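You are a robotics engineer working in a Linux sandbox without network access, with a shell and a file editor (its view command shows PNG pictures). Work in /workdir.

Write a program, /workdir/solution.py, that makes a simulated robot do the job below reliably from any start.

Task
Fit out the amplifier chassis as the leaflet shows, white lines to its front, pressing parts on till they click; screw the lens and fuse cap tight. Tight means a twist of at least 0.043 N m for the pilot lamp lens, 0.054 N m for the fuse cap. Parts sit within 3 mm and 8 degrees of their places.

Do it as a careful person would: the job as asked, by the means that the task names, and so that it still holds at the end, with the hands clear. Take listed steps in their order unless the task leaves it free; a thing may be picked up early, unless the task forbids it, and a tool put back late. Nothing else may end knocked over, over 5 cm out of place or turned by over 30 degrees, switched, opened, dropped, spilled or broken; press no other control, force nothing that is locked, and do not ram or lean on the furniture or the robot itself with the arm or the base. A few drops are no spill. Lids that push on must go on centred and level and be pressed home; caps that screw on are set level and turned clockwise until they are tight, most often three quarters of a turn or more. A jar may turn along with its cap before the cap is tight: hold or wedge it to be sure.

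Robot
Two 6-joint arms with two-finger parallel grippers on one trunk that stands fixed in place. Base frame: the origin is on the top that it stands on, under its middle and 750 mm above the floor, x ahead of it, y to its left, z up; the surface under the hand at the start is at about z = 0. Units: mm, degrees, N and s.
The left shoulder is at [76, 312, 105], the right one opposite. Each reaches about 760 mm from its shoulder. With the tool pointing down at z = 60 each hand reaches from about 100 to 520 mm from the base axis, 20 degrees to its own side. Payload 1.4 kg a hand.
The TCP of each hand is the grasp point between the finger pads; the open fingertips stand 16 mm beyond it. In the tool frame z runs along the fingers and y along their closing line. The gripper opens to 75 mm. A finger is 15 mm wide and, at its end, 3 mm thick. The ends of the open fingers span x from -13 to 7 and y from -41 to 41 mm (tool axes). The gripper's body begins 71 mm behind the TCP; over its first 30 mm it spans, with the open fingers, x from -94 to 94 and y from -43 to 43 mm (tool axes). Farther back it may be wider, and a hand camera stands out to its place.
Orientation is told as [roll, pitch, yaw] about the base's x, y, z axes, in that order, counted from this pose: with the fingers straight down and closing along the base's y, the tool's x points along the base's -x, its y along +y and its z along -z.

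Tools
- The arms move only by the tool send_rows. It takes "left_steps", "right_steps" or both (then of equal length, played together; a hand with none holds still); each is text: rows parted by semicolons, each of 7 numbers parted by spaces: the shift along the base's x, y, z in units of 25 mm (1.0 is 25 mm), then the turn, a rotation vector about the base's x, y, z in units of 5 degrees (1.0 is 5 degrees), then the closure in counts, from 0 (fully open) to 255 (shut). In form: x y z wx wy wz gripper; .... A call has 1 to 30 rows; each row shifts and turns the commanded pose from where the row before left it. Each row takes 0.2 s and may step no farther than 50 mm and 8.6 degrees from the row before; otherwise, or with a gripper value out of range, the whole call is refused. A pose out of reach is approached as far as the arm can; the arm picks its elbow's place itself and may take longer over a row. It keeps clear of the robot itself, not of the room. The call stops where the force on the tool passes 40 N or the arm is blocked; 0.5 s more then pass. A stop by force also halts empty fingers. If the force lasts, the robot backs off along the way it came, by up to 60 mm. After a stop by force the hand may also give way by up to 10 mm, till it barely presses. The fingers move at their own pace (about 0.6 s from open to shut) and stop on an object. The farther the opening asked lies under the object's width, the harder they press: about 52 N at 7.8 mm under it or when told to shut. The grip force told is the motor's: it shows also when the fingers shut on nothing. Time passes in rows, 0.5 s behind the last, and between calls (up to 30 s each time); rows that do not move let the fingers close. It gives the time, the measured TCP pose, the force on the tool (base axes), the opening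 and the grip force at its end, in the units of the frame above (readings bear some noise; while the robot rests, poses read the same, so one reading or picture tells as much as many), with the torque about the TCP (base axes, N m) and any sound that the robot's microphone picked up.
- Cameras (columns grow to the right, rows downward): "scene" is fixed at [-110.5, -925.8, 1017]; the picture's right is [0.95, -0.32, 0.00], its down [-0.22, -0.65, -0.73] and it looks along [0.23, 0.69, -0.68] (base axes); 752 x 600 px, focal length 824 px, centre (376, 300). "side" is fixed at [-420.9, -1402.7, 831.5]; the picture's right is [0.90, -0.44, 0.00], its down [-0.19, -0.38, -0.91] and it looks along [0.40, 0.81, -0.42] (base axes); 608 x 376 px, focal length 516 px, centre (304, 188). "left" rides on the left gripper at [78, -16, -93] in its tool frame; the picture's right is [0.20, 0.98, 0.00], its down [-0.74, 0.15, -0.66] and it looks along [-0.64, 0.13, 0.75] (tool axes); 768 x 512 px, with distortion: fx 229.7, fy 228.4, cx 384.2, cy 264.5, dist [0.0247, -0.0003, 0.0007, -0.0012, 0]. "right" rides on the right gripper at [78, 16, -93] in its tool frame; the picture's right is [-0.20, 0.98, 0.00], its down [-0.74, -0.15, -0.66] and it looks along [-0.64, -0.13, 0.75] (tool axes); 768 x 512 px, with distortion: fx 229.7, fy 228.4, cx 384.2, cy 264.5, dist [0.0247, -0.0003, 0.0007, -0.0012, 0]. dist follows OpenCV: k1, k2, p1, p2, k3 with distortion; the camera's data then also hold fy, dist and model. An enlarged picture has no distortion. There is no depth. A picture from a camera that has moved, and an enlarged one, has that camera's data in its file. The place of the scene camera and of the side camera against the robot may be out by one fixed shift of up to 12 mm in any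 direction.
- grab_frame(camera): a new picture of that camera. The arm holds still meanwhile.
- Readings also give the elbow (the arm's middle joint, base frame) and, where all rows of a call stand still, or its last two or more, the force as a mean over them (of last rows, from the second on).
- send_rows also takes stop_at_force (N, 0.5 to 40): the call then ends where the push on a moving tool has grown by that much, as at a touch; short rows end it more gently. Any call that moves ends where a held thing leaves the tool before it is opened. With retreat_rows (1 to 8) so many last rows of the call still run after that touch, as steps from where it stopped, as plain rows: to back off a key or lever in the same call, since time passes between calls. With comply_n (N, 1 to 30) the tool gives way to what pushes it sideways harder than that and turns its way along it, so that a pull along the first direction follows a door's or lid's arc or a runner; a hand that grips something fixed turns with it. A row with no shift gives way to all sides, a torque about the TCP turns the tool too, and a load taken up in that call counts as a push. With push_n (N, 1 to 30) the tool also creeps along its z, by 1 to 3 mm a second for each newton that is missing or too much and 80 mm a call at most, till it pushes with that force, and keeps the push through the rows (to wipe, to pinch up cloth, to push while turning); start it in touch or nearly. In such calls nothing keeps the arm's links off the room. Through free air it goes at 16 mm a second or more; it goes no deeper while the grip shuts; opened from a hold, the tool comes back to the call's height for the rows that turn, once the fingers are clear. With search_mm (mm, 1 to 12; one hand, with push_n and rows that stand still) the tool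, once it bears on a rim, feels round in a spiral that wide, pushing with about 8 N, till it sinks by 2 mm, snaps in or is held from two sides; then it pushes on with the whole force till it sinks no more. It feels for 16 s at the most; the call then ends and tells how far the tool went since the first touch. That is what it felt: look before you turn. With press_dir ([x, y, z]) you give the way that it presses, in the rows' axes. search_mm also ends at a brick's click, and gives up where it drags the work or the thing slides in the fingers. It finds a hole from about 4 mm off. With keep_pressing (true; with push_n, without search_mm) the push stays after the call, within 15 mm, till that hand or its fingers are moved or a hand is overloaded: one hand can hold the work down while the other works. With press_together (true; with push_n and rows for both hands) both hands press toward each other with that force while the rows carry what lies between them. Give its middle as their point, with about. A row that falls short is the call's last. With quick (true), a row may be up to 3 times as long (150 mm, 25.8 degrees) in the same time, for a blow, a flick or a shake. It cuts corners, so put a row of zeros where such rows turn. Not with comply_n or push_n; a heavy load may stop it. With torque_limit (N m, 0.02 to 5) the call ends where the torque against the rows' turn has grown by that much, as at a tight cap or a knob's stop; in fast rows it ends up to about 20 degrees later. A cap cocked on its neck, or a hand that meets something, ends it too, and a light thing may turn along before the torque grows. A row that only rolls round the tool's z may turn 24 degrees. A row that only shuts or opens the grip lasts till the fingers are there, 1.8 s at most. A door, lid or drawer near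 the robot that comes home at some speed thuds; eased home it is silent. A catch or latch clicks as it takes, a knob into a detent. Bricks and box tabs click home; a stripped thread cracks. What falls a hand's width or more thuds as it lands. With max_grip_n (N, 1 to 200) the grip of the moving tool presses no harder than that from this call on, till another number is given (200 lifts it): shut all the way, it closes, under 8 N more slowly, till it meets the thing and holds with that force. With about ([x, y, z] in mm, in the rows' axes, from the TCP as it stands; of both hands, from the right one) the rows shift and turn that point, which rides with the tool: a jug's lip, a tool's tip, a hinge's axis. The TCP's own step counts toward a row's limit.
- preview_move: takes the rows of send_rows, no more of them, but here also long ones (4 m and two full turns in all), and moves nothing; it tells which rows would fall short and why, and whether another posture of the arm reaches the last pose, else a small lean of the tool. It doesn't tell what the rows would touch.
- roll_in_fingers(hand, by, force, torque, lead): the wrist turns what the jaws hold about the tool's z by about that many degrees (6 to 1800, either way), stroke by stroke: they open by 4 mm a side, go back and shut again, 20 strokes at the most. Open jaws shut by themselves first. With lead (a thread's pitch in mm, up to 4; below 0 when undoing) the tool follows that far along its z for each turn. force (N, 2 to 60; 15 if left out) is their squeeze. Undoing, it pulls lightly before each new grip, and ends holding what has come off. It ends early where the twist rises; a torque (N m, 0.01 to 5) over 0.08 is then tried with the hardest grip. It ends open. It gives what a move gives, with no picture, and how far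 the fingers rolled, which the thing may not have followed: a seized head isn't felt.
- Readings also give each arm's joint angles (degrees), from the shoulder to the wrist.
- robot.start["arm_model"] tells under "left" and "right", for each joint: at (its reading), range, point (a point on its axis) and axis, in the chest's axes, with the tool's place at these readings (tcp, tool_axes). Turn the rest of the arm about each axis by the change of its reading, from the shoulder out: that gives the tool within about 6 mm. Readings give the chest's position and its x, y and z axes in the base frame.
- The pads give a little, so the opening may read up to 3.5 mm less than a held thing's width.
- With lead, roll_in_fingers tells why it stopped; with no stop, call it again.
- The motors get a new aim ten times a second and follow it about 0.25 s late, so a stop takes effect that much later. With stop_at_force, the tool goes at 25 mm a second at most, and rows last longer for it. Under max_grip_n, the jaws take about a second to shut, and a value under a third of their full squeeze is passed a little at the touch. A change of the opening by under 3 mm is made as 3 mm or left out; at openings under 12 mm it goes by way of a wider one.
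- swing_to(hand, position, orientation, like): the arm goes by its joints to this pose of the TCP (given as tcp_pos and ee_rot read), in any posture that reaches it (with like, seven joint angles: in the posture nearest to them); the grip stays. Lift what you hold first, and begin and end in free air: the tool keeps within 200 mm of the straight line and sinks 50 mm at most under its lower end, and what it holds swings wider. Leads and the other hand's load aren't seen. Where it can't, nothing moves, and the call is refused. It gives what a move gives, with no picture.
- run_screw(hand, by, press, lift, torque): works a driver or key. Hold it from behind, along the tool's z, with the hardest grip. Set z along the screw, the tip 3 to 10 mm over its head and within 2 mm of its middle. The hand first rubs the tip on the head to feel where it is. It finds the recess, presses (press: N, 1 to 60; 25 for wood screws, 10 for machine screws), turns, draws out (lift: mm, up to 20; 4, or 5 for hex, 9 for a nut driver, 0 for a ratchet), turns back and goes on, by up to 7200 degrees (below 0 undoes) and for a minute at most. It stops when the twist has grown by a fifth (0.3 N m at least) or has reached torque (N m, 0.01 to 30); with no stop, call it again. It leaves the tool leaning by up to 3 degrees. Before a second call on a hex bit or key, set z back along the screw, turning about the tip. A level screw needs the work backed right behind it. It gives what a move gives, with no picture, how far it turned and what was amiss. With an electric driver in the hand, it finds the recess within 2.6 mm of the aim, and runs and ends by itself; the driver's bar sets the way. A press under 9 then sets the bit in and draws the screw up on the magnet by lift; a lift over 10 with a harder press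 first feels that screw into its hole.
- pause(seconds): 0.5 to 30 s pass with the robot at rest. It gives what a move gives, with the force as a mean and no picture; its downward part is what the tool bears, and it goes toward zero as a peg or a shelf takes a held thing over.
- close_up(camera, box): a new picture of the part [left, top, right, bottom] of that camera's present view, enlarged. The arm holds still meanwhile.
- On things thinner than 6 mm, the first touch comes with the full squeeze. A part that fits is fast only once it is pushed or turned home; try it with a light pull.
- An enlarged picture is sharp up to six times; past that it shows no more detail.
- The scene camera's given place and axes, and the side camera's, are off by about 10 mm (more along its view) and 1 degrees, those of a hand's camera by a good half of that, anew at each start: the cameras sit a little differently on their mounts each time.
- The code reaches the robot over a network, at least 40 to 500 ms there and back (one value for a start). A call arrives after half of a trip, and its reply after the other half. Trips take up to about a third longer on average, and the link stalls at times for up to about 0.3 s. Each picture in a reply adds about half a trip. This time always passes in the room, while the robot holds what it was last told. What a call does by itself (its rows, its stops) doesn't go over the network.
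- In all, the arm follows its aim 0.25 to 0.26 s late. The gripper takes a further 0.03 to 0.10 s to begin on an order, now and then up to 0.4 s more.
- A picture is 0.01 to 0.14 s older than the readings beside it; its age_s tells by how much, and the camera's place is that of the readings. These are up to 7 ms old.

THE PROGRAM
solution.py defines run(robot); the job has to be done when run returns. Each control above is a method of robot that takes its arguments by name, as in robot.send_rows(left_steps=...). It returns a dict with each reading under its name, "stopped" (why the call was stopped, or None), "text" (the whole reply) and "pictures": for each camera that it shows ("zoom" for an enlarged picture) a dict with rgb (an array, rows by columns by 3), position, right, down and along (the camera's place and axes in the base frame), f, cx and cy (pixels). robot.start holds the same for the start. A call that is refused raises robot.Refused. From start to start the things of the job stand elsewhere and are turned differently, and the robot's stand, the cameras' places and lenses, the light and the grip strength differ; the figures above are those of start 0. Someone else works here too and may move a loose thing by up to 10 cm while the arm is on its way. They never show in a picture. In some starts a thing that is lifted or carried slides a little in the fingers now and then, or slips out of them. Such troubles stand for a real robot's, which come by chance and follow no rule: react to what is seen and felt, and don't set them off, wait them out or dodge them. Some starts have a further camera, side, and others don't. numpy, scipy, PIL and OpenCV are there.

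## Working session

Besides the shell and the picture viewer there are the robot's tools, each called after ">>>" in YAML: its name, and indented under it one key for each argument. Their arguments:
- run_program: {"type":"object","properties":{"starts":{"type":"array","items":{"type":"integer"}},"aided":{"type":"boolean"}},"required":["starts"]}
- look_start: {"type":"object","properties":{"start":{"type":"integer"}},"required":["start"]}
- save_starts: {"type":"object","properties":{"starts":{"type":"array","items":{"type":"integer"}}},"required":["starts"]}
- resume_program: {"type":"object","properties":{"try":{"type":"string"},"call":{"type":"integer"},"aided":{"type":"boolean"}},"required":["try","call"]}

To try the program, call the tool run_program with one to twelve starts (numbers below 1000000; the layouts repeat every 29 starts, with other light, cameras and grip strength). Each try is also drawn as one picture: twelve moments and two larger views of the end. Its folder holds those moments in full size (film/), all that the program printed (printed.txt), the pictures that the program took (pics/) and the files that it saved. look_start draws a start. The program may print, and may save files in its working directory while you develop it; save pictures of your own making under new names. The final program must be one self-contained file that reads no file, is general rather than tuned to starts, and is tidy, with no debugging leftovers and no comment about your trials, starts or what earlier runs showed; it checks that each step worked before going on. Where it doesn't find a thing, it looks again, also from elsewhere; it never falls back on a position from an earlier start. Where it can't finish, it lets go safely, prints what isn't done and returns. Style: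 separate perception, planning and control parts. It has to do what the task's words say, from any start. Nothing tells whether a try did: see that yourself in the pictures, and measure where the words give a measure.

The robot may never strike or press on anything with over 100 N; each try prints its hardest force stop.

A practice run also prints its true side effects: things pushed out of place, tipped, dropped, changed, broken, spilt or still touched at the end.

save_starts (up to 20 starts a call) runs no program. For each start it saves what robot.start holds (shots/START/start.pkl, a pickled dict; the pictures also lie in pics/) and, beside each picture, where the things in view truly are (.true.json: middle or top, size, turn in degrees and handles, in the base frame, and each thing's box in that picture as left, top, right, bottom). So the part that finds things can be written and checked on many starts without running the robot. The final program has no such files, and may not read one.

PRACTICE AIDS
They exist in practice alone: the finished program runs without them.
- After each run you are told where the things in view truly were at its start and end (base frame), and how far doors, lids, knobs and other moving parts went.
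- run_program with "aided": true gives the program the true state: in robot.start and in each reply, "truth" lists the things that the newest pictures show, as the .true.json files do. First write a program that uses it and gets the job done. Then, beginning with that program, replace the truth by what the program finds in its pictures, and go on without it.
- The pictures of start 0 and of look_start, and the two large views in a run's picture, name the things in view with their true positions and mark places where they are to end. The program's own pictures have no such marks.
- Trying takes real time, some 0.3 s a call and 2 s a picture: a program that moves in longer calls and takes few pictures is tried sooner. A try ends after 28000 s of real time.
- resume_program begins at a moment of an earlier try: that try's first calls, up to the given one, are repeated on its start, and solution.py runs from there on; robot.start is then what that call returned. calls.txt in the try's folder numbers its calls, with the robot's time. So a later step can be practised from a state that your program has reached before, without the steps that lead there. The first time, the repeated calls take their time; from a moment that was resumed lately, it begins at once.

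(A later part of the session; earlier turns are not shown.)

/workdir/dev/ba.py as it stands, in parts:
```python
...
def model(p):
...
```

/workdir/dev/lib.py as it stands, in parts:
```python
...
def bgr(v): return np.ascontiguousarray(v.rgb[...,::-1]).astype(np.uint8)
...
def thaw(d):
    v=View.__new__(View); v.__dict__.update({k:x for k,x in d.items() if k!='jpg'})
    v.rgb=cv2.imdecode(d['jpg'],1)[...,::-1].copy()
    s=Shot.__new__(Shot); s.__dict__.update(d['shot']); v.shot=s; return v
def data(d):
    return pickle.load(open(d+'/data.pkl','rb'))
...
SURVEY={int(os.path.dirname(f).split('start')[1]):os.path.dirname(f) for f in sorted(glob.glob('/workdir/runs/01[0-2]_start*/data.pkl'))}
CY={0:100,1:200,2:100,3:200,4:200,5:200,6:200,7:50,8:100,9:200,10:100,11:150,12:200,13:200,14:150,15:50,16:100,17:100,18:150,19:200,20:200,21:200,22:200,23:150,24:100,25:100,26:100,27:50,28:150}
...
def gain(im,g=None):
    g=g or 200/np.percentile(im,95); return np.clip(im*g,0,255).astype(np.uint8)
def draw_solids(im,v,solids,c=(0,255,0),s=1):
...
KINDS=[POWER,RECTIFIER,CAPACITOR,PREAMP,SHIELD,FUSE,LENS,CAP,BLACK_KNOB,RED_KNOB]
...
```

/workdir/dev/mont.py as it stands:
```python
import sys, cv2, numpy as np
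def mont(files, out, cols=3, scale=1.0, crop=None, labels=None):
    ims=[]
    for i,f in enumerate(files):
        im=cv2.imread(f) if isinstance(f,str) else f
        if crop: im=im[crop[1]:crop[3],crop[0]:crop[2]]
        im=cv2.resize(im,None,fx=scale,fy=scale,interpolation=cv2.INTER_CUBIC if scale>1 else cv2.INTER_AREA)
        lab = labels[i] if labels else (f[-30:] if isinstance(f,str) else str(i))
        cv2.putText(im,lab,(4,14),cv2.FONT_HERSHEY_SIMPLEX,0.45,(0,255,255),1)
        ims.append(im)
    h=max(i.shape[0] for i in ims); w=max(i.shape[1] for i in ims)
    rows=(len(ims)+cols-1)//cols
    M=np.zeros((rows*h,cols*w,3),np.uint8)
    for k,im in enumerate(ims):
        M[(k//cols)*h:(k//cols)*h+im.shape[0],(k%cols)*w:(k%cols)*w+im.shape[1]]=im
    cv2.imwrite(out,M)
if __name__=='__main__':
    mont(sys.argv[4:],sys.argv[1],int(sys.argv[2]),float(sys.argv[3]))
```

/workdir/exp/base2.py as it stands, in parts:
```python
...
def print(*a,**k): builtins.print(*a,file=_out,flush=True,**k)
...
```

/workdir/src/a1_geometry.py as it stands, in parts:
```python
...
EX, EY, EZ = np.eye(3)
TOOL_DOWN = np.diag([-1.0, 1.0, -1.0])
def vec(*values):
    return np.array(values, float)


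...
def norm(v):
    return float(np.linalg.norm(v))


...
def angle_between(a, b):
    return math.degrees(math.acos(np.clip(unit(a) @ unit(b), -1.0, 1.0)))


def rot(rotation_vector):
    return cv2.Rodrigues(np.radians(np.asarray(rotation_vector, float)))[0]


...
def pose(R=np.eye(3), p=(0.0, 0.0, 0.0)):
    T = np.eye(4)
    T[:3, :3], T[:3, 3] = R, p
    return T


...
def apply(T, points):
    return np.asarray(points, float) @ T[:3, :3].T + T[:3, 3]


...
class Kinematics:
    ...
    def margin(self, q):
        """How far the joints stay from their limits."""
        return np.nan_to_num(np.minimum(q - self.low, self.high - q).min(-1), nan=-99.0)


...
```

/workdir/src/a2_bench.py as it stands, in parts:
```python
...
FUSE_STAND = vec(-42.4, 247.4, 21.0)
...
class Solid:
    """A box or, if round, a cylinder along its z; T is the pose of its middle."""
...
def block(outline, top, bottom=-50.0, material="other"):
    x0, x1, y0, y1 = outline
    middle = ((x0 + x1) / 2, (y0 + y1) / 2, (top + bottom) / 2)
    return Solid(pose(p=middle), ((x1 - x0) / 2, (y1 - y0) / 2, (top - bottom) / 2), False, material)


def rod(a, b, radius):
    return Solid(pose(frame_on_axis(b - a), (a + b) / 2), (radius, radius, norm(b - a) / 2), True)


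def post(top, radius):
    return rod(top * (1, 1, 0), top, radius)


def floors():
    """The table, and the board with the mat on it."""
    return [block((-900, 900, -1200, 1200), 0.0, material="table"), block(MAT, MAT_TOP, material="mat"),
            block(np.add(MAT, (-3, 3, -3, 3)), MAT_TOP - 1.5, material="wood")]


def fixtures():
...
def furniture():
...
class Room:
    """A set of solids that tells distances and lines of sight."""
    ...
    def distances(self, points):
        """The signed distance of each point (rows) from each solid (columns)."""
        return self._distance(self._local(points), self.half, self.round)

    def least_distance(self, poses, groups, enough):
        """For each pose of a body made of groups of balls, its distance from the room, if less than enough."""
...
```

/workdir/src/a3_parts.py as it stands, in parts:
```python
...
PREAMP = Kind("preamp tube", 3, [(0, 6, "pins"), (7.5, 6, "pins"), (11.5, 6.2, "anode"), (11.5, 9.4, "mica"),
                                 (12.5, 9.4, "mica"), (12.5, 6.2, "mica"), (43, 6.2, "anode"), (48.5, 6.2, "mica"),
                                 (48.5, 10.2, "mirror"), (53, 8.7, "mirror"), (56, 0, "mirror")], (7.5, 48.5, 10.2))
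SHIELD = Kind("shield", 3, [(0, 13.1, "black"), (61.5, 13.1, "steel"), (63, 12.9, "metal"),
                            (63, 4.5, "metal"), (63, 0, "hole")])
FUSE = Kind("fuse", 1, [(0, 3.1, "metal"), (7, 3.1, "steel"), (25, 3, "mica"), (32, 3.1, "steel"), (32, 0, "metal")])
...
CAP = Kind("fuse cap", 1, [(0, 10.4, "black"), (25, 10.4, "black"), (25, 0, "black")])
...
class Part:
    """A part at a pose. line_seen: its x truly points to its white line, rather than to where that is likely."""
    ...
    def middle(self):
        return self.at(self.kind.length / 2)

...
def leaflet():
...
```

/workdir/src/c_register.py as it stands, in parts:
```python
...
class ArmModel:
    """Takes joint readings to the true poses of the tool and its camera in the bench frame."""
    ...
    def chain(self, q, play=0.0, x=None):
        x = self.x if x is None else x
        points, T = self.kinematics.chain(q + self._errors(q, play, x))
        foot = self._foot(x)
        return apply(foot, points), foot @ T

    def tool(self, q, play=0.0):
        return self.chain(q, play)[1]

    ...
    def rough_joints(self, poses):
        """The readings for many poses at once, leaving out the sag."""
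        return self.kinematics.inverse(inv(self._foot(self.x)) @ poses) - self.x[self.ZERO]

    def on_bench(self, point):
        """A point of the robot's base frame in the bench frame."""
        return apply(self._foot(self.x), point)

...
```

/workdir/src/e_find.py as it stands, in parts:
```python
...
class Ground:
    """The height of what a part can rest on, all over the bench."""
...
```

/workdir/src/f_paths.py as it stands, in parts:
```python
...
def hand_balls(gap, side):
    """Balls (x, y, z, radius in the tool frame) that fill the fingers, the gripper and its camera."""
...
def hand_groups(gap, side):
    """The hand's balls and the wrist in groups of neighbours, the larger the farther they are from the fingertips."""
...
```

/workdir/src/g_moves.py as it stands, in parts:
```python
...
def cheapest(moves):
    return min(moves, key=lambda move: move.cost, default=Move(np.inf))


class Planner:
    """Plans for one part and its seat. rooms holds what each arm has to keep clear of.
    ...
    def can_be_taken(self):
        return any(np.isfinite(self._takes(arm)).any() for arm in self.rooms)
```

View /workdir/start0/pics/000_scene.png

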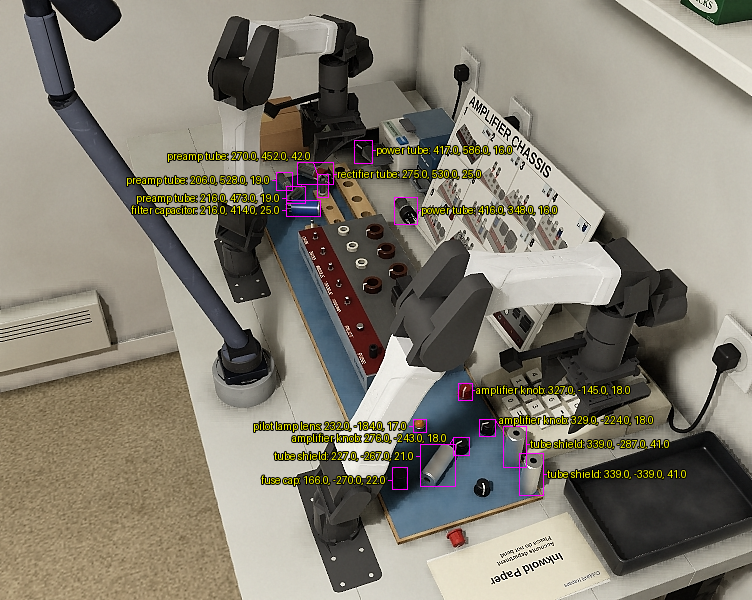

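```bash
cd /workdir && python - <<'E'
import pickle
exec(open('/workdir/dev/lib.py').read())
for n in 'ab':
    r=pickle.load(open(f'dev/found{n}.pkl','rb'))
    for k,v in r.items(): print(k,len(v),' '.join(f"{a[:3]}({T[0,3]:.0f},{T[1,3]:.0f},{T[2,3]:.0f})t{angle_between(T[:3,2],EZ):.0f}{'*' if l else ''}" for a,T,s,l in v if 'knob' in a or 'cap'==a[-3:]))
D=data(SURVEY[0]); print(D.keys()); print(D['x'])
s=pickle.load(open('shots/0/start.pkl','rb')); print(s.keys())
E
cat exp/e4.py; ls runs | tail -30
```

```text
(0, 'left') 7 
(0, 'right') 10 bla(15,-422,10)t0* red(69,-244,10)t0* bla(70,-324,10)t0* bla(17,-343,10)t0* fus(-93,-370,9)t0 red(-51,-474,13)t98
(1, 'left') 7 
(1, 'right') 10 bla(-1,-393,9)t0* bla(-39,-430,9)t0* red(6,-271,10)t0* bla(-35,-308,10)t0* red(-92,-292,10)t0* fus(-48,-268,9)t0
(2, 'left') 7 
(2, 'right') 10 red(17,-247,10)t0* bla(32,-408,9)t0* red(-82,-452,8)t0* bla(17,-343,9)t0* bla(-2,-297,9)t0* fus(-66,-234,9)t0
(3, 'left') 7 
(3, 'right') 10 red(-45,-412,10)t0* red(23,-273,11)t0* bla(17,-391,10)t0* bla(17,-343,10)t0* bla(-28,-288,10)t0* fus(-75,-226,9)t3
(4, 'left') 7 
(4, 'right') 10 red(-28,-242,10)t0* bla(-19,-401,10)t0* red(-101,-359,10)t0* bla(17,-295,10)t0* bla(18,-343,11)t0* fus(90,-435,8)t0
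(5, 'left') 7 
(5, 'right') 8 red(-37,-289,10)t0* bla(-2,-392,9)t0* bla(17,-343,10)t0* bla(75,-281,10)t0*
(6, 'left') 7 
(6, 'right') 10 bla(27,-344,10)t0* red(-3,-229,11)t0* bla(-27,-389,10)t0* red(-42,-289,10)t0* bla(20,-275,10)t0* fus(-123,-186,8)t0
(7, 'left') 7 
(7, 'right') 10 red(-15,-247,10)t0* bla(7,-434,11)t0* bla(59,-246,10)t0* bla(18,-343,10)t0* red(-44,-394,9)t0* fus(-90,-292,9)t0
(9, 'left') 7 
(9, 'right') 10 bla(18,-343,9)t0* red(17,-247,10)t0* bla(-9,-298,9)t0* bla(-23,-357,9)t0* red(-83,-362,8)t0* fus(-104,-228,9)t0
(10, 'left') 7 
(10, 'right') 9 red(48,-239,10)t0* red(-104,-262,10)t0* bla(16,-426,9)t0* bla(16,-319,10)t0* bla(61,-341,10)t0*
(11, 'left') 7 
(11, 'right') 10 red(-91,-354,10)t0* red(17,-247,10)t0* bla(17,-343,9)t0* bla(-23,-430,9)t0* bla(-33,-299,10)t0* fus(-42,-237,9)t0
(12, 'left') 7 
(12, 'right') 10 red(13,-449,10)t0* red(33,-233,11)t0* bla(18,-343,10)t0* bla(-20,-301,10)t0* bla(-27,-352,9)t0* fus(-49,-422,9)t0
(18, 'left') 7 
(18, 'right') 10 red(-83,-381,10)t0* bla(-36,-379,9)t0* bla(-31,-305,10)t0* bla(12,-332,10)t0* red(64,-238,10)t0* fus(-71,-281,9)t0
(22, 'left') 7 
(22, 'right') 10 red(71,-279,11)t0* bla(17,-391,9)t0* red(-106,-398,10)t0* bla(-36,-339,9)t0* bla(18,-318,10)t0* fus(-102,-250,10)t0
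(23, 'left') 5 
(23, 'right') 10 bla(17,-391,10)t0* red(-71,-289,10)t0* bla(17,-295,10)t0* bla(66,-333,11)t0* red(46,-230,10)t0* fus(-67,-344,9)t0
dict_keys(['truth', 'x', 'views'])
{'left': array([-0.23, -0.43,  0.35,  2.14, -2.39,  0.6 ,  0.  ,  0.15,  0.12,  0.53,  0.92,  0.34, -0.03, 13.82, 18.02, -2.12, -0.38, -0.77, -0.51, -1.82,  1.73,  0.51,  0.14,
       -0.17, -0.79]), 'right': array([ -0.17,   0.34,  -0.26,  -1.64,  -2.38,  -1.78,   0.  ,   0.18,   0.04,   0.36,   0.93,   0.44,   0.01,  -5.82,  18.05,  -1.41,  -0.2 ,  -1.42,  -0.38, -11.04,
        -5.84,  14.22,  -0.22,  -0.02,   0.19])}
dict_keys(['stopped', 'text', 't', 'left_tcp_pos', 'left_ee_rot', 'left_force', 'left_moment', 'left_finger_gap', 'left_gripper_force', 'left_joint angles', 'left_elbow', 'right_tcp_pos', 'right_ee_rot', 'right_force', 'right_moment', 'right_finger_gap', 'right_gripper_force', 'right_joint angles', 'right_elbow', 'chest position', 'chest axes', 'pictures', 'arm_model'])
def run(robot):
    t0=time.time(); cell=Cell(robot); truth={}; tips={'left':[],'right':[]}; views=[]
    def note(r):
        for t in r.get('truth',[]): truth[(t['name'],tuple(t['centre']))]=t
    note(robot.start)
    class W:
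        def __getattr__(s,n):
            f=getattr(robot,n)
            if n not in('grab_frame','close_up'): return f
            def g(**k):
                r=f(**k); note(r); return r
            return g
    cell.left.robot=cell.right.robot=W()
    try:
        cell.unfold()
        plan={'left':[((0,120,59),215,(0,0,0),None),((-20,280,20),245,(0,0,0),70),((0,60,59),215,(0,0.3,0),-100),((-30,180,59),200,(0.2,0,0),-80),
                      ((-40,290,15),235,(0,0,0),None),((-40,410,15),235,(0,0,0),None),((0,510,10),245,(0,-0.2,0),None),((60,430,15),245,(0,0,0),None),((130,460,10),250,(-0.2,-0.1,0),None),((130,300,10),250,(-0.2,0,0),None),((50,290,15),235,(0,0,0),None),
                      ((0,360,15),235,(-0.5,0,0),None),((0,360,15),235,(0,-0.5,0),None),((0,360,15),235,(0,0.5,0),None),((30,0,70),200,(0,0.2,0),None),((-100,0,10),245,(0,0,0),None)],
              'right':[((-20,-170,59),215,(0,0,0),None),((-30,-150,59),215,(0,-0.2,0),130),((-30,-190,40),215,(0,0,0),-20),((-80,-220,10),245,(0,0,0),None),((-60,-310,15),235,(0,0,0),None),((-60,-430,15),235,(0,0,0),None),
                       ((50,-450,15),235,(0,0,0),None),((50,-370,15),235,(0,0,0),None),((50,-270,15),235,(0,0,0),None),((0,-350,15),235,(-0.5,0,0),None),((0,-350,15),235,(0,0.5,0),None),((0,-350,15),235,(0,-0.5,0),None)]}
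        for arm in (cell.left,cell.right):
            cell.find_bench(arm); print(arm.name,'found',arm.model.x[13:16])
            for i,(p,d,lean,h) in enumerate(plan[arm.name]):
                p=vec(*p); t=time.time()
                try: cell.aim(arm,p,d,vec(*lean),h)
                except Setback as e: print(i,e); continue
                T0=arm.model.camera(Shot(arm.q,arm.play,pose(p=CAMERA_AT))); v=cell.overview(arm)
                z=cell.enlarged(arm,v,p,2); views.append((arm,v,z,p))
                print(i,p,v.eye,arm.q,v.placed,getattr(v,'count',0),round(getattr(v,'share',0),2),round(time.time()-t,1),arm.reply['t'])
                if i<6: tips[arm.name].append(keep(arm.picture(TIP_WINDOW),'tips',arm=arm.name))
                if i==5: print('tips',locate_fingertips(arm.model,tips[arm.name],arm.gap))
            print(arm.model.x); cell.rest(arm)
    except Exception: print(traceback.format_exc()); builtins.print('EXC')
    room=Room(cell.things())
    for arm,v,z,p in views:
        v.T=arm.model.camera(v.shot); seen=edges_in_sight(v,cell.edges,room)
        if len(seen)>20: fit_edges(v,seen,4*ArmModel.SCATTER,(2,2))
        z.T=v.T@inv(v.shot.lens)@z.shot.lens
        keep(v,'whole',arm=arm.name,target=p); keep(z,'zoom',arm=arm.name,target=p)
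    dump(truth=list(truth.values()),x={a.name:a.model.x for a in (cell.left,cell.right)}); builtins.print('wall',round(time.time()-t0),usage())
011_start2
011_start3
011_start4
011_start5
011_start6
011_start7
011_start8
012_start0
012_start11
012_start12
012_start18
012_start22
012_start23
012_start4
012_start5
012_start6
013_start12
014_start12
015_start12
016_start12
017_start12
018_start12
019_start12
020_start12
021_start12
022_start12
023_start104
023_start17
023_start46
023_start75
```

```bash
cd /workdir && cat > dev/p1.py <<'E'
exec(open('/workdir/dev/lib.py').read())
F={}
for n in 'ab': F.update(pickle.load(open(f'/workdir/dev/found{n}.pkl','rb')))
KN={k.name:k for k in KINDS}
class A:
    def __init__(s,name,st,x):
        s.name=name; s.kinematics=Kinematics(st['arm_model'][name],st['chest position']); s.model=ArmModel(s.kinematics,vec(260,120,0)); s.model.x=x
        s.q=vec(12*s.kinematics.sign_of_side,-28,108,80,0,0)
    def solids(self):
        (shoulder, elbow, wrist, root), T = self.model.chain(self.q)
        return [post(shoulder + 45 * EZ, 65), rod(shoulder, elbow, 45), rod(elbow, wrist, 45), rod(wrist, root, 45),
                Solid(T @ pose(p=(5, 0, -120)), (105, 62, 60)), Solid(T @ pose(p=(-35, 0, -22)), (45, 50, 38))]
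    def stand(self):
        x,y,_=self.model.on_bench(self.kinematics.base*(1,1,0))
        return [block((x-41,x+41,y-105,y+105),15),post(vec(x,y,130),48),post(self.model.on_bench(vec(-20,0,0))*(1,1,0)+700*EZ,75)]
def setup(s):
    st=pickle.load(open(f'/workdir/shots/{s}/start.pkl','rb')); D=data(SURVEY[s])
    arms=[A(n,st,D['x'][n]) for n in('left','right')]
    parts=[]
    for n in('left','right'):
        for name,T,sc,l in F[s,n]:
            p=Part(KN[name],T,sc); p.line_seen=l; parts.append(p)
    parts.append(Part(FUSE,pose(p=FUSE_STAND*(1,1,0)+9*EZ)))
    return arms,parts
if __name__=='__main__':
  ground=Ground(); random=np.random.default_rng(0)
  for s in [int(a) for a in sys.argv[1].split(',')]:
    arms,parts=setup(s); print('=== layout',s,CY[s]); n=0; T0=time.time()
    for seat in leaflet():
        for step in range(5):
            t0=time.time(); options=[p for p in parts if p.kind is seat.kind and not p.fitted]
            if not options: print(seat.name,'no part'); break
            pl=[]
            for p in options:
                base=floors()+fixtures()+furniture()+[so for o in parts if o is not p and not(seat.kind is SHIELD and o.kind is PREAMP and norm((o.middle-seat.place)[:2])<5 or seat.kind is CAP and o.kind is FUSE) for so in o.solids()]
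                rooms={a:Room(base+a.stand()+arms[1-i].solids()) for i,a in enumerate(arms)}
                pl.append(Planner(rooms,ground,p,seat,12,0.0,random))
            for how in('to_seat','upright','laid_down'):
                m=cheapest(getattr(x,how)() for x in pl)
                if np.isfinite(m.cost): break
            if not np.isfinite(m.cost): print('  ',seat.name,seat.kind.name,'NO MOVE',[(p.middle.round().tolist(),round(p.tilt),x.can_be_taken(),[len(f[0]) for f in x.fits.values()]) for p,x in zip(options,pl)],f'{time.time()-t0:.1f}s'); break
            p=m.part; tool=p.T@m.grip; t2=m.place@m.grip; n+=1
            print(f"   {seat.kind.name[:8]:8s} {how:9s} {m.arm.name[0]} c{m.cost:.1f} from {p.middle.round()} t{p.tilt:.0f} lean {angle_between(m.grip[:3,2],-EZ):.0f} h{m.grip[2,3]:.0f} tool {angle_between(tool[:3,2],-EZ):.0f}->{angle_between(t2[:3,2],-EZ):.0f} to {m.place[:3,3].round()} {time.time()-t0:.1f}s")
            p.T=m.place
            if m.seated: p.fitted=True; break
    print('moves',n,f'cpu {time.time()-T0:.0f}')
E
python dev/p1.py 0,12
```

```text
=== layout 0 100
   power tu laid_down l c42.0 from [157. 248.  17.] t95 lean 90 h18 tool 7->0 to [-132.  520.   16.] 1.1s
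   power tu upright   l c18.2 from [-170.  520.   16.] t90 lean 57 h50 tool 33->57 to [-95. 400.   9.] 0.4s
   power tu to_seat   l c3.0 from [-95. 400.  48.] t0 lean 0 h58 tool 0->0 to [ 51. 140.  61.] 0.4s
   second power socket power tube NO MOVE [([158.0, 485.0, 16.0], 94, False, [8, 0])] 0.2s
   rectifie laid_down l c39.6 from [ 16. 430.  25.] t92 lean 90 h42 tool 4->0 to [-127.  520.   16.] 0.7s
   rectifie upright   l c19.6 from [-170.  520.   16.] t90 lean 57 h60 tool 33->57 to [ 10. 430.   9.] 0.4s
   rectifie to_seat   l c4.0 from [ 10. 430.  52.] t0 lean 12 h61 tool 12->12 to [51. 16. 61.] 0.2s
   capacito laid_down l c37.7 from [-43. 314.  26.] t90 lean 66 h26 tool 25->24 to [-46. 310.  25.] 1.0s
   capacito upright   l c17.5 from [-80. 310.  25.] t90 lean 50 h43 tool 40->50 to [-80. 310.   9.] 0.4s
   capacito to_seat   l c3.5 from [-80. 310.  43.] t0 lean 0 h56 tool 0->0 to [-5. -4. 61.] 0.2s
   preamp t to_seat   l c2.4 from [ 11. 352.  42.] t0 lean 0 h37 tool 0->0 to [ -3. 165.  60.] 0.4s
   preamp t upright   l c21.8 from [-42. 373.  20.] t92 lean 66 h38 tool 26->66 to [ 70. 175.  59.] 1.2s
   preamp t to_seat   l c2.5 from [ 70. 175.  87.] t0 lean 0 h37 tool 0->0 to [ -3. 113.  60.] 0.2s
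   preamp t laid_down l c38.4 from [-53. 428.  19.] t91 lean 90 h25 tool 1->0 to [-41. 401.  19.] 1.1s
   preamp t upright   l c17.4 from [-65. 415.  19.] t90 lean 50 h25 tool 40->50 to [-65. 400.   9.] 0.2s
   preamp t to_seat   l c2.4 from [-65. 400.  37.] t0 lean 0 h37 tool 0->0 to [-3. 61. 60.] 0.2s
   shield   upright   r c17.8 from [  81. -387.   41.] t0 lean 0 h51 tool 0->0 to [  10. -245.    9.] 1.2s
   shield   to_seat   l c4.2 from [  10. -245.   40.] t0 lean 12 h44 tool 12->12 to [ -3. 165.  60.] 0.3s
   shield   upright   r c17.9 from [  81. -439.   41.] t0 lean 0 h51 tool 0->0 to [ -80. -260.    9.] 0.7s
   shield   to_seat   l c4.0 from [ -80. -260.   40.] t0 lean 12 h51 tool 12->12 to [ -3. 113.  60.] 0.2s
   shield   laid_down r c39.7 from [ -31. -367.   22.] t89 lean 105 h31 tool 16->15 to [ -35. -411.   22.] 2.0s
   shield   upright   l c19.2 from [ -35. -380.   22.] t90 lean 50 h41 tool 40->50 to [ -80. -260.    9.] 0.5s
   shield   to_seat   l c4.0 from [ -80. -260.   40.] t0 lean 12 h51 tool 12->12 to [-3. 61. 60.] 0.1s
   fuse     upright   l c17.3 from [-42. 247.  25.] t0 lean 0 h34 tool 0->0 to [-65. 295.   9.] 0.8s
   fuse     to_seat   l c2.9 from [-65. 295.  25.] t0 lean 0 h23 tool 0->0 to [ -59. -160.   61.] 0.6s
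   pilot la to_seat   r c19.9 from [ -27. -284.   18.] t0 lean 0 h18 tool 0->0 to [-59. -95.  60.] 0.1s
   fuse cap to_seat   r c4.5 from [ -93. -370.   21.] t0 lean 0 h28 tool 0->0 to [ -59. -160.   70.] 0.4s
   red knob upright   r c19.0 from [  69. -244.   19.] t0 lean 40 h21 tool 40->40 to [ -35. -260.    9.] 0.5s
   red knob to_seat   l c5.1 from [ -35. -260.   18.] t0 lean 0 h20 tool 0->0 to [-59. 165.  61.] 0.1s
   black kn upright   r c18.7 from [  17. -343.   19.] t0 lean 0 h22 tool 0->0 to [ -20. -260.    9.] 1.1s
   black kn to_seat   l c5.2 from [ -20. -260.   18.] t0 lean 0 h20 tool 0->0 to [-59. 117.  61.] 0.2s
   black kn to_seat   r c9.6 from [  15. -422.   19.] t0 lean 12 h20 tool 12->12 to [-59.  69.  61.] 0.3s
   black kn to_seat   r c6.7 from [  70. -324.   19.] t0 lean 12 h20 tool 12->12 to [-59.  21.  61.] 0.1s
   red knob upright   r c25.5 from [ -51. -483.   11.] t98 lean 66 h17 tool 32->66 to [-20. -65.  59.] 0.3s
   red knob to_seat   l c4.9 from [-20. -65.  68.] t0 lean 0 h20 tool 0->0 to [-59. -27.  61.] 0.2s
moves 34 cpu 18
=== layout 12 200
   power tu to_seat   l c3.4 from [ 72. 251.  52.] t0 lean 0 h58 tool 0->0 to [ 51. 140.  61.] 0.3s
   power tu to_seat   l c4.0 from [ 72. 367.  52.] t0 lean 12 h58 tool 12->12 to [51. 78. 61.] 0.2s
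   rectifie to_seat   l c4.0 from [ 72. 425.  57.] t0 lean 12 h61 tool 12->12 to [51. 16. 61.] 0.1s
   capacito to_seat   l c3.7 from [ 72. 309.  46.] t0 lean 0 h56 tool 0->0 to [-5. -4. 61.] 0.2s
   preamp t upright   l c22.1 from [-33. 346.  20.] t89 lean 50 h27 tool 39->50 to [ 70. 175.  59.] 0.8s
   preamp t to_seat   l c2.7 from [ 70. 175.  87.] t0 lean 0 h37 tool 0->0 to [ -3. 165.  60.] 0.7s
   preamp t laid_down l c38.4 from [-36. 442.  20.] t89 lean 90 h27 tool 1->0 to [-52. 385.  19.] 1.5s
   preamp t upright   l c17.8 from [-80. 385.  19.] t90 lean 50 h25 tool 40->50 to [-80. 370.   9.] 0.4s
   preamp t to_seat   l c3.0 from [-80. 370.  37.] t0 lean 0 h37 tool 0->0 to [ -3. 113.  60.] 0.4s
   preamp socket 3 preamp tube NO MOVE [([-21.0, 299.0, 20.0], 89, False, [8, 0])] 0.2s
   shield   upright   r c16.7 from [  81. -387.   41.] t0 lean 0 h51 tool 0->0 to [ -65. -260.    9.] 1.2s
   shield   to_seat   l c2.9 from [ -65. -260.   40.] t0 lean 0 h23 tool 0->0 to [ -3. 165.  60.] 0.3s
   shield   upright   l c17.6 from [  81. -335.   42.] t0 lean 25 h50 tool 25->25 to [ -65. -260.    9.] 0.7s
   shield   to_seat   l c3.9 from [ -65. -260.   40.] t0 lean 0 h23 tool 0->0 to [ -3. 113.  60.] 0.2s
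   shield   upright   r c22.1 from [ -39. -469.   20.] t99 lean 66 h35 tool 33->66 to [-20. -80.  59.] 0.4s
   shield   to_seat   l c4.0 from [-20. -80.  90.] t0 lean 12 h51 tool 12->12 to [-3. 61. 60.] 0.2s
   fuse     upright   l c17.2 from [-42. 247.  25.] t0 lean 0 h34 tool 0->0 to [-95. 250.   9.] 0.5s
   fuse     to_seat   l c2.9 from [-95. 250.  25.] t0 lean 0 h23 tool 0->0 to [ -59. -160.   61.] 0.4s
   pilot la to_seat   l c18.7 from [  81. -284.   18.] t0 lean 0 h18 tool 0->0 to [-59. -95.  60.] 0.1s
   fuse cap to_seat   r c4.9 from [ -49. -422.   21.] t0 lean 0 h28 tool 0->0 to [ -59. -160.   70.] 0.4s
   red knob upright   l c18.5 from [  33. -233.   20.] t0 lean 0 h22 tool 0->0 to [  25. -260.    9.] 0.5s
   red knob to_seat   l c5.1 from [  25. -260.   18.] t0 lean 0 h20 tool 0->0 to [-59. 165.  61.] 0.2s
   black kn to_seat   l c5.7 from [ -20. -301.   19.] t0 lean 0 h19 tool 0->0 to [-59. 117.  61.] 0.4s
   black kn to_seat   l c5.5 from [ -27. -352.   19.] t0 lean 0 h20 tool 0->0 to [-59.  69.  61.] 0.2s
   black kn to_seat   l c6.9 from [  18. -343.   19.] t0 lean 12 h20 tool 12->12 to [-59.  21.  61.] 0.1s
   red knob to_seat   r c8.3 from [  13. -449.   19.] t0 lean 12 h20 tool 12->12 to [-59. -27.  61.] 0.1s
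moves 25 cpu 11
```

```bash
cd /workdir && cat > dev/p2.py <<'E'
exec(open('/workdir/dev/lib.py').read())
ims=[]
for s,i in((0,8),(5,8),(6,8),(23,11)):
    v=[thaw(d) for d in data(SURVEY[s])['views'] if d['tag']=='zoom' and d['arm']=='left'][i]
    im=gain(bgr(v)); draw_solids(im,v,furniture()[1:6]); ims.append(im)
cv2.imwrite('v/a.png',np.vstack([np.hstack(ims[:2]),np.hstack(ims[2:])]))
E
python dev/p2.py
```

```text
(no output)
```

View /workdir/v/a.png

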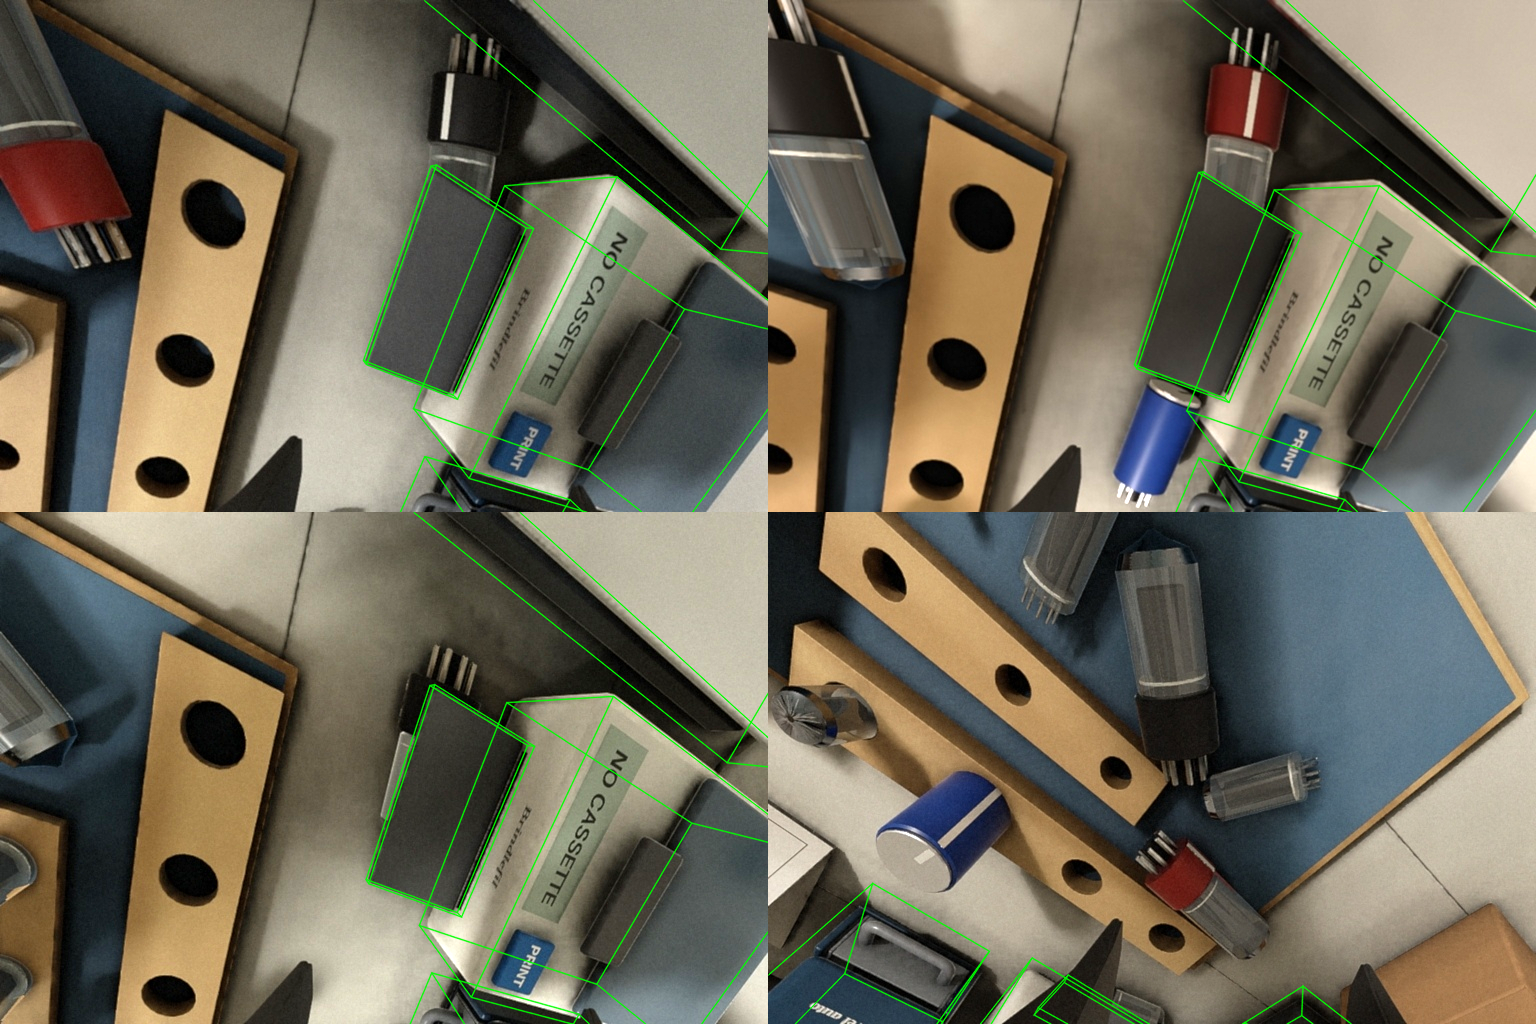

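```bash
cd /workdir && cat > dev/p3.py <<'E'
exec(open('/workdir/dev/p1.py').read().split("if __name__")[0])
ground=Ground(); random=np.random.default_rng(0)
def best_grasp(arm,room,part,spare,heights):
    kind=part.kind; groups=hand_groups(round(2*kind.radius+spare),arm.kinematics.sign_of_side)
    def tools(X):
        return np.array([part.T@pose(rot(EZ*s))@pose(rot(EY*l)@TOOL_DOWN,h*EZ)@pose(p=(1,a,-d)) for s,l,h,d,a in X])
    def score(X):
        T=tools(X); m=arm.kinematics.margin(arm.model.rough_joints(T)); c=room.least_distance(T,groups,6.0)
        return np.minimum(c,(m-4)),c,m
    lo,hi=vec(0,0,heights[0],5,-5),vec(360,170,heights[1],13,5)
    X=random.uniform(lo,hi,(6000,5)); X[:,1]*=random.choice((-1,1),6000); lo[1]=-170; lo[0]=-99; hi[0]=460
    for it in range(6):
        s,c,m=score(X); B=X[np.argsort(-s)[:30]]; X=np.concatenate([B,np.clip(B[random.integers(0,30,600)]+random.normal(size=(600,5))*(10,10,4,2,2)*0.7**it,lo,hi)])
    s,c,m=score(B[:1]); T=tools(B[:1])[0]
    print('   ',heights,B[0].round(1),'clear',c,'margin',m,'z',T[:3,2],'x',T[:3,0],'p',T[:3,3])
for s,near in((0,(158,486)),(0,(157,248)),(3,(129,478)),(5,(161,485)),(5,(169,352)),(6,(154,453)),(22,(120,401)),(10,(121,380)),(12,(-21,299)),(9,(122,219))):
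    arms,parts=setup(s); p=min(parts,key=lambda p:norm(p.middle[:2]-near)); print(s,CY[s],p.kind.name,p.middle,p.axis)
    room=Room(floors()+fixtures()+furniture()+[so for o in parts if o is not p and p.kind is not PREAMP or o.kind is PREAMP and o is not p for so in o.solids()])
    for h in((3,10),(15,p.kind.length-8)): best_grasp(arms[0],room,p,12,h)
E
python dev/p3.py
```

```text
0 100 power tube [158.21 484.88  16.42] [ 0.29 -0.95 -0.06]
    (3, 10) [167.3 -88.9  10.   13.    3.7] clear [1.56] margin [5.81] z [ 0.59  0.25 -0.76] x [-0.3   0.95  0.08] p [144.56 510.41  30.6 ]
    (15, 69) [325.5  84.7  35.3  13.    1.2] clear [4.05] margin [52.32] z [ 0.25  0.24 -0.94] x [ 0.32 -0.94 -0.15] p [153.21 483.61  28.29]
0 100 power tube [157.2  248.24  16.65] [ 0.03  1.   -0.09]
    (3, 10) [ 97. -95.  10.  13.  -5.] clear [2.86] margin [25.12] z [ 0.69 -0.   -0.73] x [ 0.02 -1.    0.03] p [150.92 219.06  32.05]
    (15, 69) [133.7 -89.8  35.2  10.7   4.2] clear [6.] margin [40.46] z [ 0.12 -0.09 -0.99] x [-0.04 -1.    0.09] p [151.6  245.12  27.1 ]
3 200 power tube [129.38 478.08  16.1 ] [ 0.59 -0.81 -0.02]
    (3, 10) [304.1 -89.7   6.3  13.   -5. ] clear [4.74] margin [8.89] z [ 0.21  0.19 -0.96] x [-0.59  0.8   0.03] p [103.15 499.55  27.99]
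    (15, 69) [119.9  85.6  41.5  13.   -3.2] clear [6.] margin [31.97] z [ 0.11  0.21 -0.97] x [ 0.6  -0.79 -0.1 ] p [132.92 474.03  29.24]
5 200 rectifier [161.24 484.88  16.18] [ 0.28 -0.96 -0.06]
    (3, 10) [39.5 60.  10.  13.  -5. ] clear [-1.23] margin [51.83] z [ 0.49  0.7  -0.52] x [ 0.61 -0.7  -0.37] p [149.2  507.85  28.49]
    (15, 79) [ 7.  83.5 37.6 13.   3.4] clear [3.43] margin [39.94] z [ 0.24  0.25 -0.94] x [ 0.31 -0.94 -0.17] p [153.66 485.55  27.56]
5 200 capacitor [170.23 352.15  16.72] [0.02 1.   0.01]
    (3, 10) [  47.7 -107.7    3.    13.    -5. ] clear [3.93] margin [59.14] z [ 0.35  0.31 -0.88] x [ 0.09 -0.95 -0.3 ] p [169.68 316.06  29.27]
    (15, 60) [233.5 119.1  29.2  13.   -2.5] clear [3.36] margin [7.16] z [ 0.24  0.49 -0.84] x [-0.11  0.87  0.48] p [164.4  341.86  27.32]
6 200 power tube [154.52 452.67  15.95] [ 0.07 -1.   -0.02]
    (3, 10) [116.7  83.5   3.   13.   -0.7] clear [3.88] margin [36.58] z [ 0.34  0.15 -0.93] x [ 0.11 -0.99 -0.12] p [148.32 485.14  28.7 ]
    (15, 69) [114.8  93.5  15.   13.   -1.9] clear [-2.88] margin [16.79] z [ 0.32 -0.02 -0.95] x [ 0.05 -1.    0.04] p [150.53 475.54  29.28]
22 200 power tube [119.92 401.12  15.85] [-0.06  1.   -0.05]
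    (3, 10) [ 241.4 -118.3    4.5   13.    -3.9] clear [6.] margin [33.22] z [-0.11  0.43 -0.9 ] x [ 0.01 -0.9  -0.43] p [127.44 361.05  28.27]
    (15, 69) [ 244.7 -133.4   15.    13.    -1.6] clear [5.25] margin [43.41] z [-0.15  0.65 -0.75] x [-0.06 -0.76 -0.64] p [124.87 368.63  25.79]
10 100 power tube [121.21 380.51  16.49] [-0.19  0.98 -0.01]
    (3, 10) [240.4  93.3   3.   13.    4.2] clear [6.] margin [24.68] z [ 0.09  0.07 -0.99] x [-0.2   0.98  0.05] p [130.79 346.54  30.05]
    (15, 69) [240.5  89.3  23.2  11.6   5. ] clear [6.] margin [19.19] z [ 0.1  0.  -1. ] x [-0.19  0.98 -0.02] p [127.69 367.39  28.54]
12 200 preamp tube [-21.01 299.34  19.74] [ 0.15 -0.99  0.02]
    (3, 10) [58.  85.6 10.  13.   5. ] clear [-0.2] margin [5.67] z [-0.53 -0.02 -0.85] x [ 0.11 -0.99 -0.05] p [-20.89 315.78  33.05]
    (15, 48) [110.3  89.4  46.9  13.   -5. ] clear [2.72] margin [41.91] z [ 0.34  0.05 -0.94] x [ 0.15 -0.99  0.01] p [-17.88 279.8   33.97]
9 200 preamp tube [121.5  219.11  11.32] [ 0.65  0.76 -0.05]
    (3, 10) [ 95.6 -91.9   8.5  13.    4.9] clear [2.04] margin [22.55] z [-0.1   0.07 -0.99] x [-0.66 -0.75  0.02] p [105.81 205.95  25.81]
    (15, 48) [  86.7 -100.6   22.1   13.    -3.6] clear [6.] margin [37.03] z [ 0.11  0.08 -0.99] x [-0.64 -0.75 -0.13] p [118.29 210.48  24.47]
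```

```bash
cd /workdir && cat > dev/p4.py <<'E'
exec(open('/workdir/dev/p1.py').read().split("if __name__")[0])
for s,near in((0,(158,486)),(5,(161,485)),(6,(154,453)),(12,(-21,299))):
    arms,parts=setup(s); p=min(parts,key=lambda p:norm(p.middle[:2]-near)); arm=arms[0]
    room=Room(floors()+fixtures()+furniture()+[so for o in parts if o is not p for so in o.solids()])
    H=holds_of(p.kind); tools=(p.T@TURNS@H.tools[:,None]).reshape(-1,4,4); m=arm.kinematics.margin(arm.model.rough_joints(tools))
    c=room.least_distance(tools,hand_groups(round(2*p.kind.radius+12),1),6); c[m<5]=-99
    print(s,len(H.tools))
    for k in np.argsort(-c)[:4]:
        T=tools[k]; b=hand_balls(round(2*p.kind.radius+12),1); d=room.distances(apply(T,b[:,:3]))-b[:,3:]; i,j=np.unravel_index(d.argmin(),d.shape)
        print('  ',c[k].round(1),m[k].round(),H.leans[k//24],H.tools[k//24][:3,3],T[:3,2],b[i],room.solids[j].T[:3,3])
E
python dev/p4.py
```

```text
0 291
   -0.0 55.0 90 [11.  0. 34.] [ 0.35  0.17 -0.92] [-38.75 -27.25 -20.     5.25] [224.  623.5   1. ]
   -1.7 5.0 90 [-11.   0.  11.] [ 0.57  0.23 -0.79] [ -6.77 -23.54  15.5    1.54] [  0.   0. -25.]
   -1.9 55.0 78 [10.55  0.   22.27] [ 0.28  0.36 -0.89] [-30.88 -26.12 -11.     4.12] [224.  623.5   1. ]
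   -2.2 56.0 90 [11.  0. 48.] [ 0.35  0.17 -0.92] [  3.88 -25.12  -3.     3.12] [165.5 435.   36.5]
5 334
   -0.3 58.0 78 [10.55  0.   32.27] [ 0.33  0.37 -0.87] [ 5.46 23.54 15.5   1.54] [  0.   0. -25.]
   -0.6 45.0 90 [11.  0. 37.] [ 0.4   0.18 -0.9 ] [-30.88 -26.12 -11.     4.12] [224.  623.5   1. ]
   -0.8 46.0 90 [11.  0. 44.] [ 0.4   0.18 -0.9 ] [  5.46 -23.54  15.5    1.54] [258.  432.5  20. ]
   -2.2 59.0 78 [10.55  0.   39.27] [ 0.33  0.37 -0.87] [ 5.46 23.54 15.5   1.54] [  0.   0. -25.]
6 291
   -3.0 33.0 90 [11.  0. 13.] [ 0.4   0.04 -0.92] [  3.88 -25.12  -3.     3.12] [165.5 435.   36.5]
   -3.0 33.0 90 [ 6.5  0.  13. ] [ 0.4   0.04 -0.92] [ 5.46 23.54 15.5   1.54] [  0.   0. -25.]
   -3.5 54.0 90 [11.  0. 13.] [ 0.62  0.06 -0.78] [ 5.46 23.54 15.5   1.54] [  0.   0. -25.]
   -3.6 29.0 78 [10.55  0.   15.27] [ 0.13  0.23 -0.96] [  2.88 -26.12 -11.     4.12] [165.5 435.   36.5]
12 259
   -2.6 20.0 90 [11.  0. 13.] [-0.25 -0.05 -0.97] [-9.78 17.97 10.    1.97] [-35.12 342.68  19.58]
   -2.6 33.0 90 [11.  0. 20.] [ 0.   -0.02 -1.  ] [-16.06  18.44   4.     2.44] [-35.12 342.68  19.58]
   -2.6 45.0 90 [11.  0. 48.] [ 0.26  0.02 -0.97] [ -6.77 -17.54  15.5    1.54] [ 11.2 302.  -14.4]
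   -2.7 45.0 90 [11.  0. 41.] [ 0.26  0.02 -0.97] [ -6.77 -17.54  15.5    1.54] [ 11.2 302.  -14.4]
```

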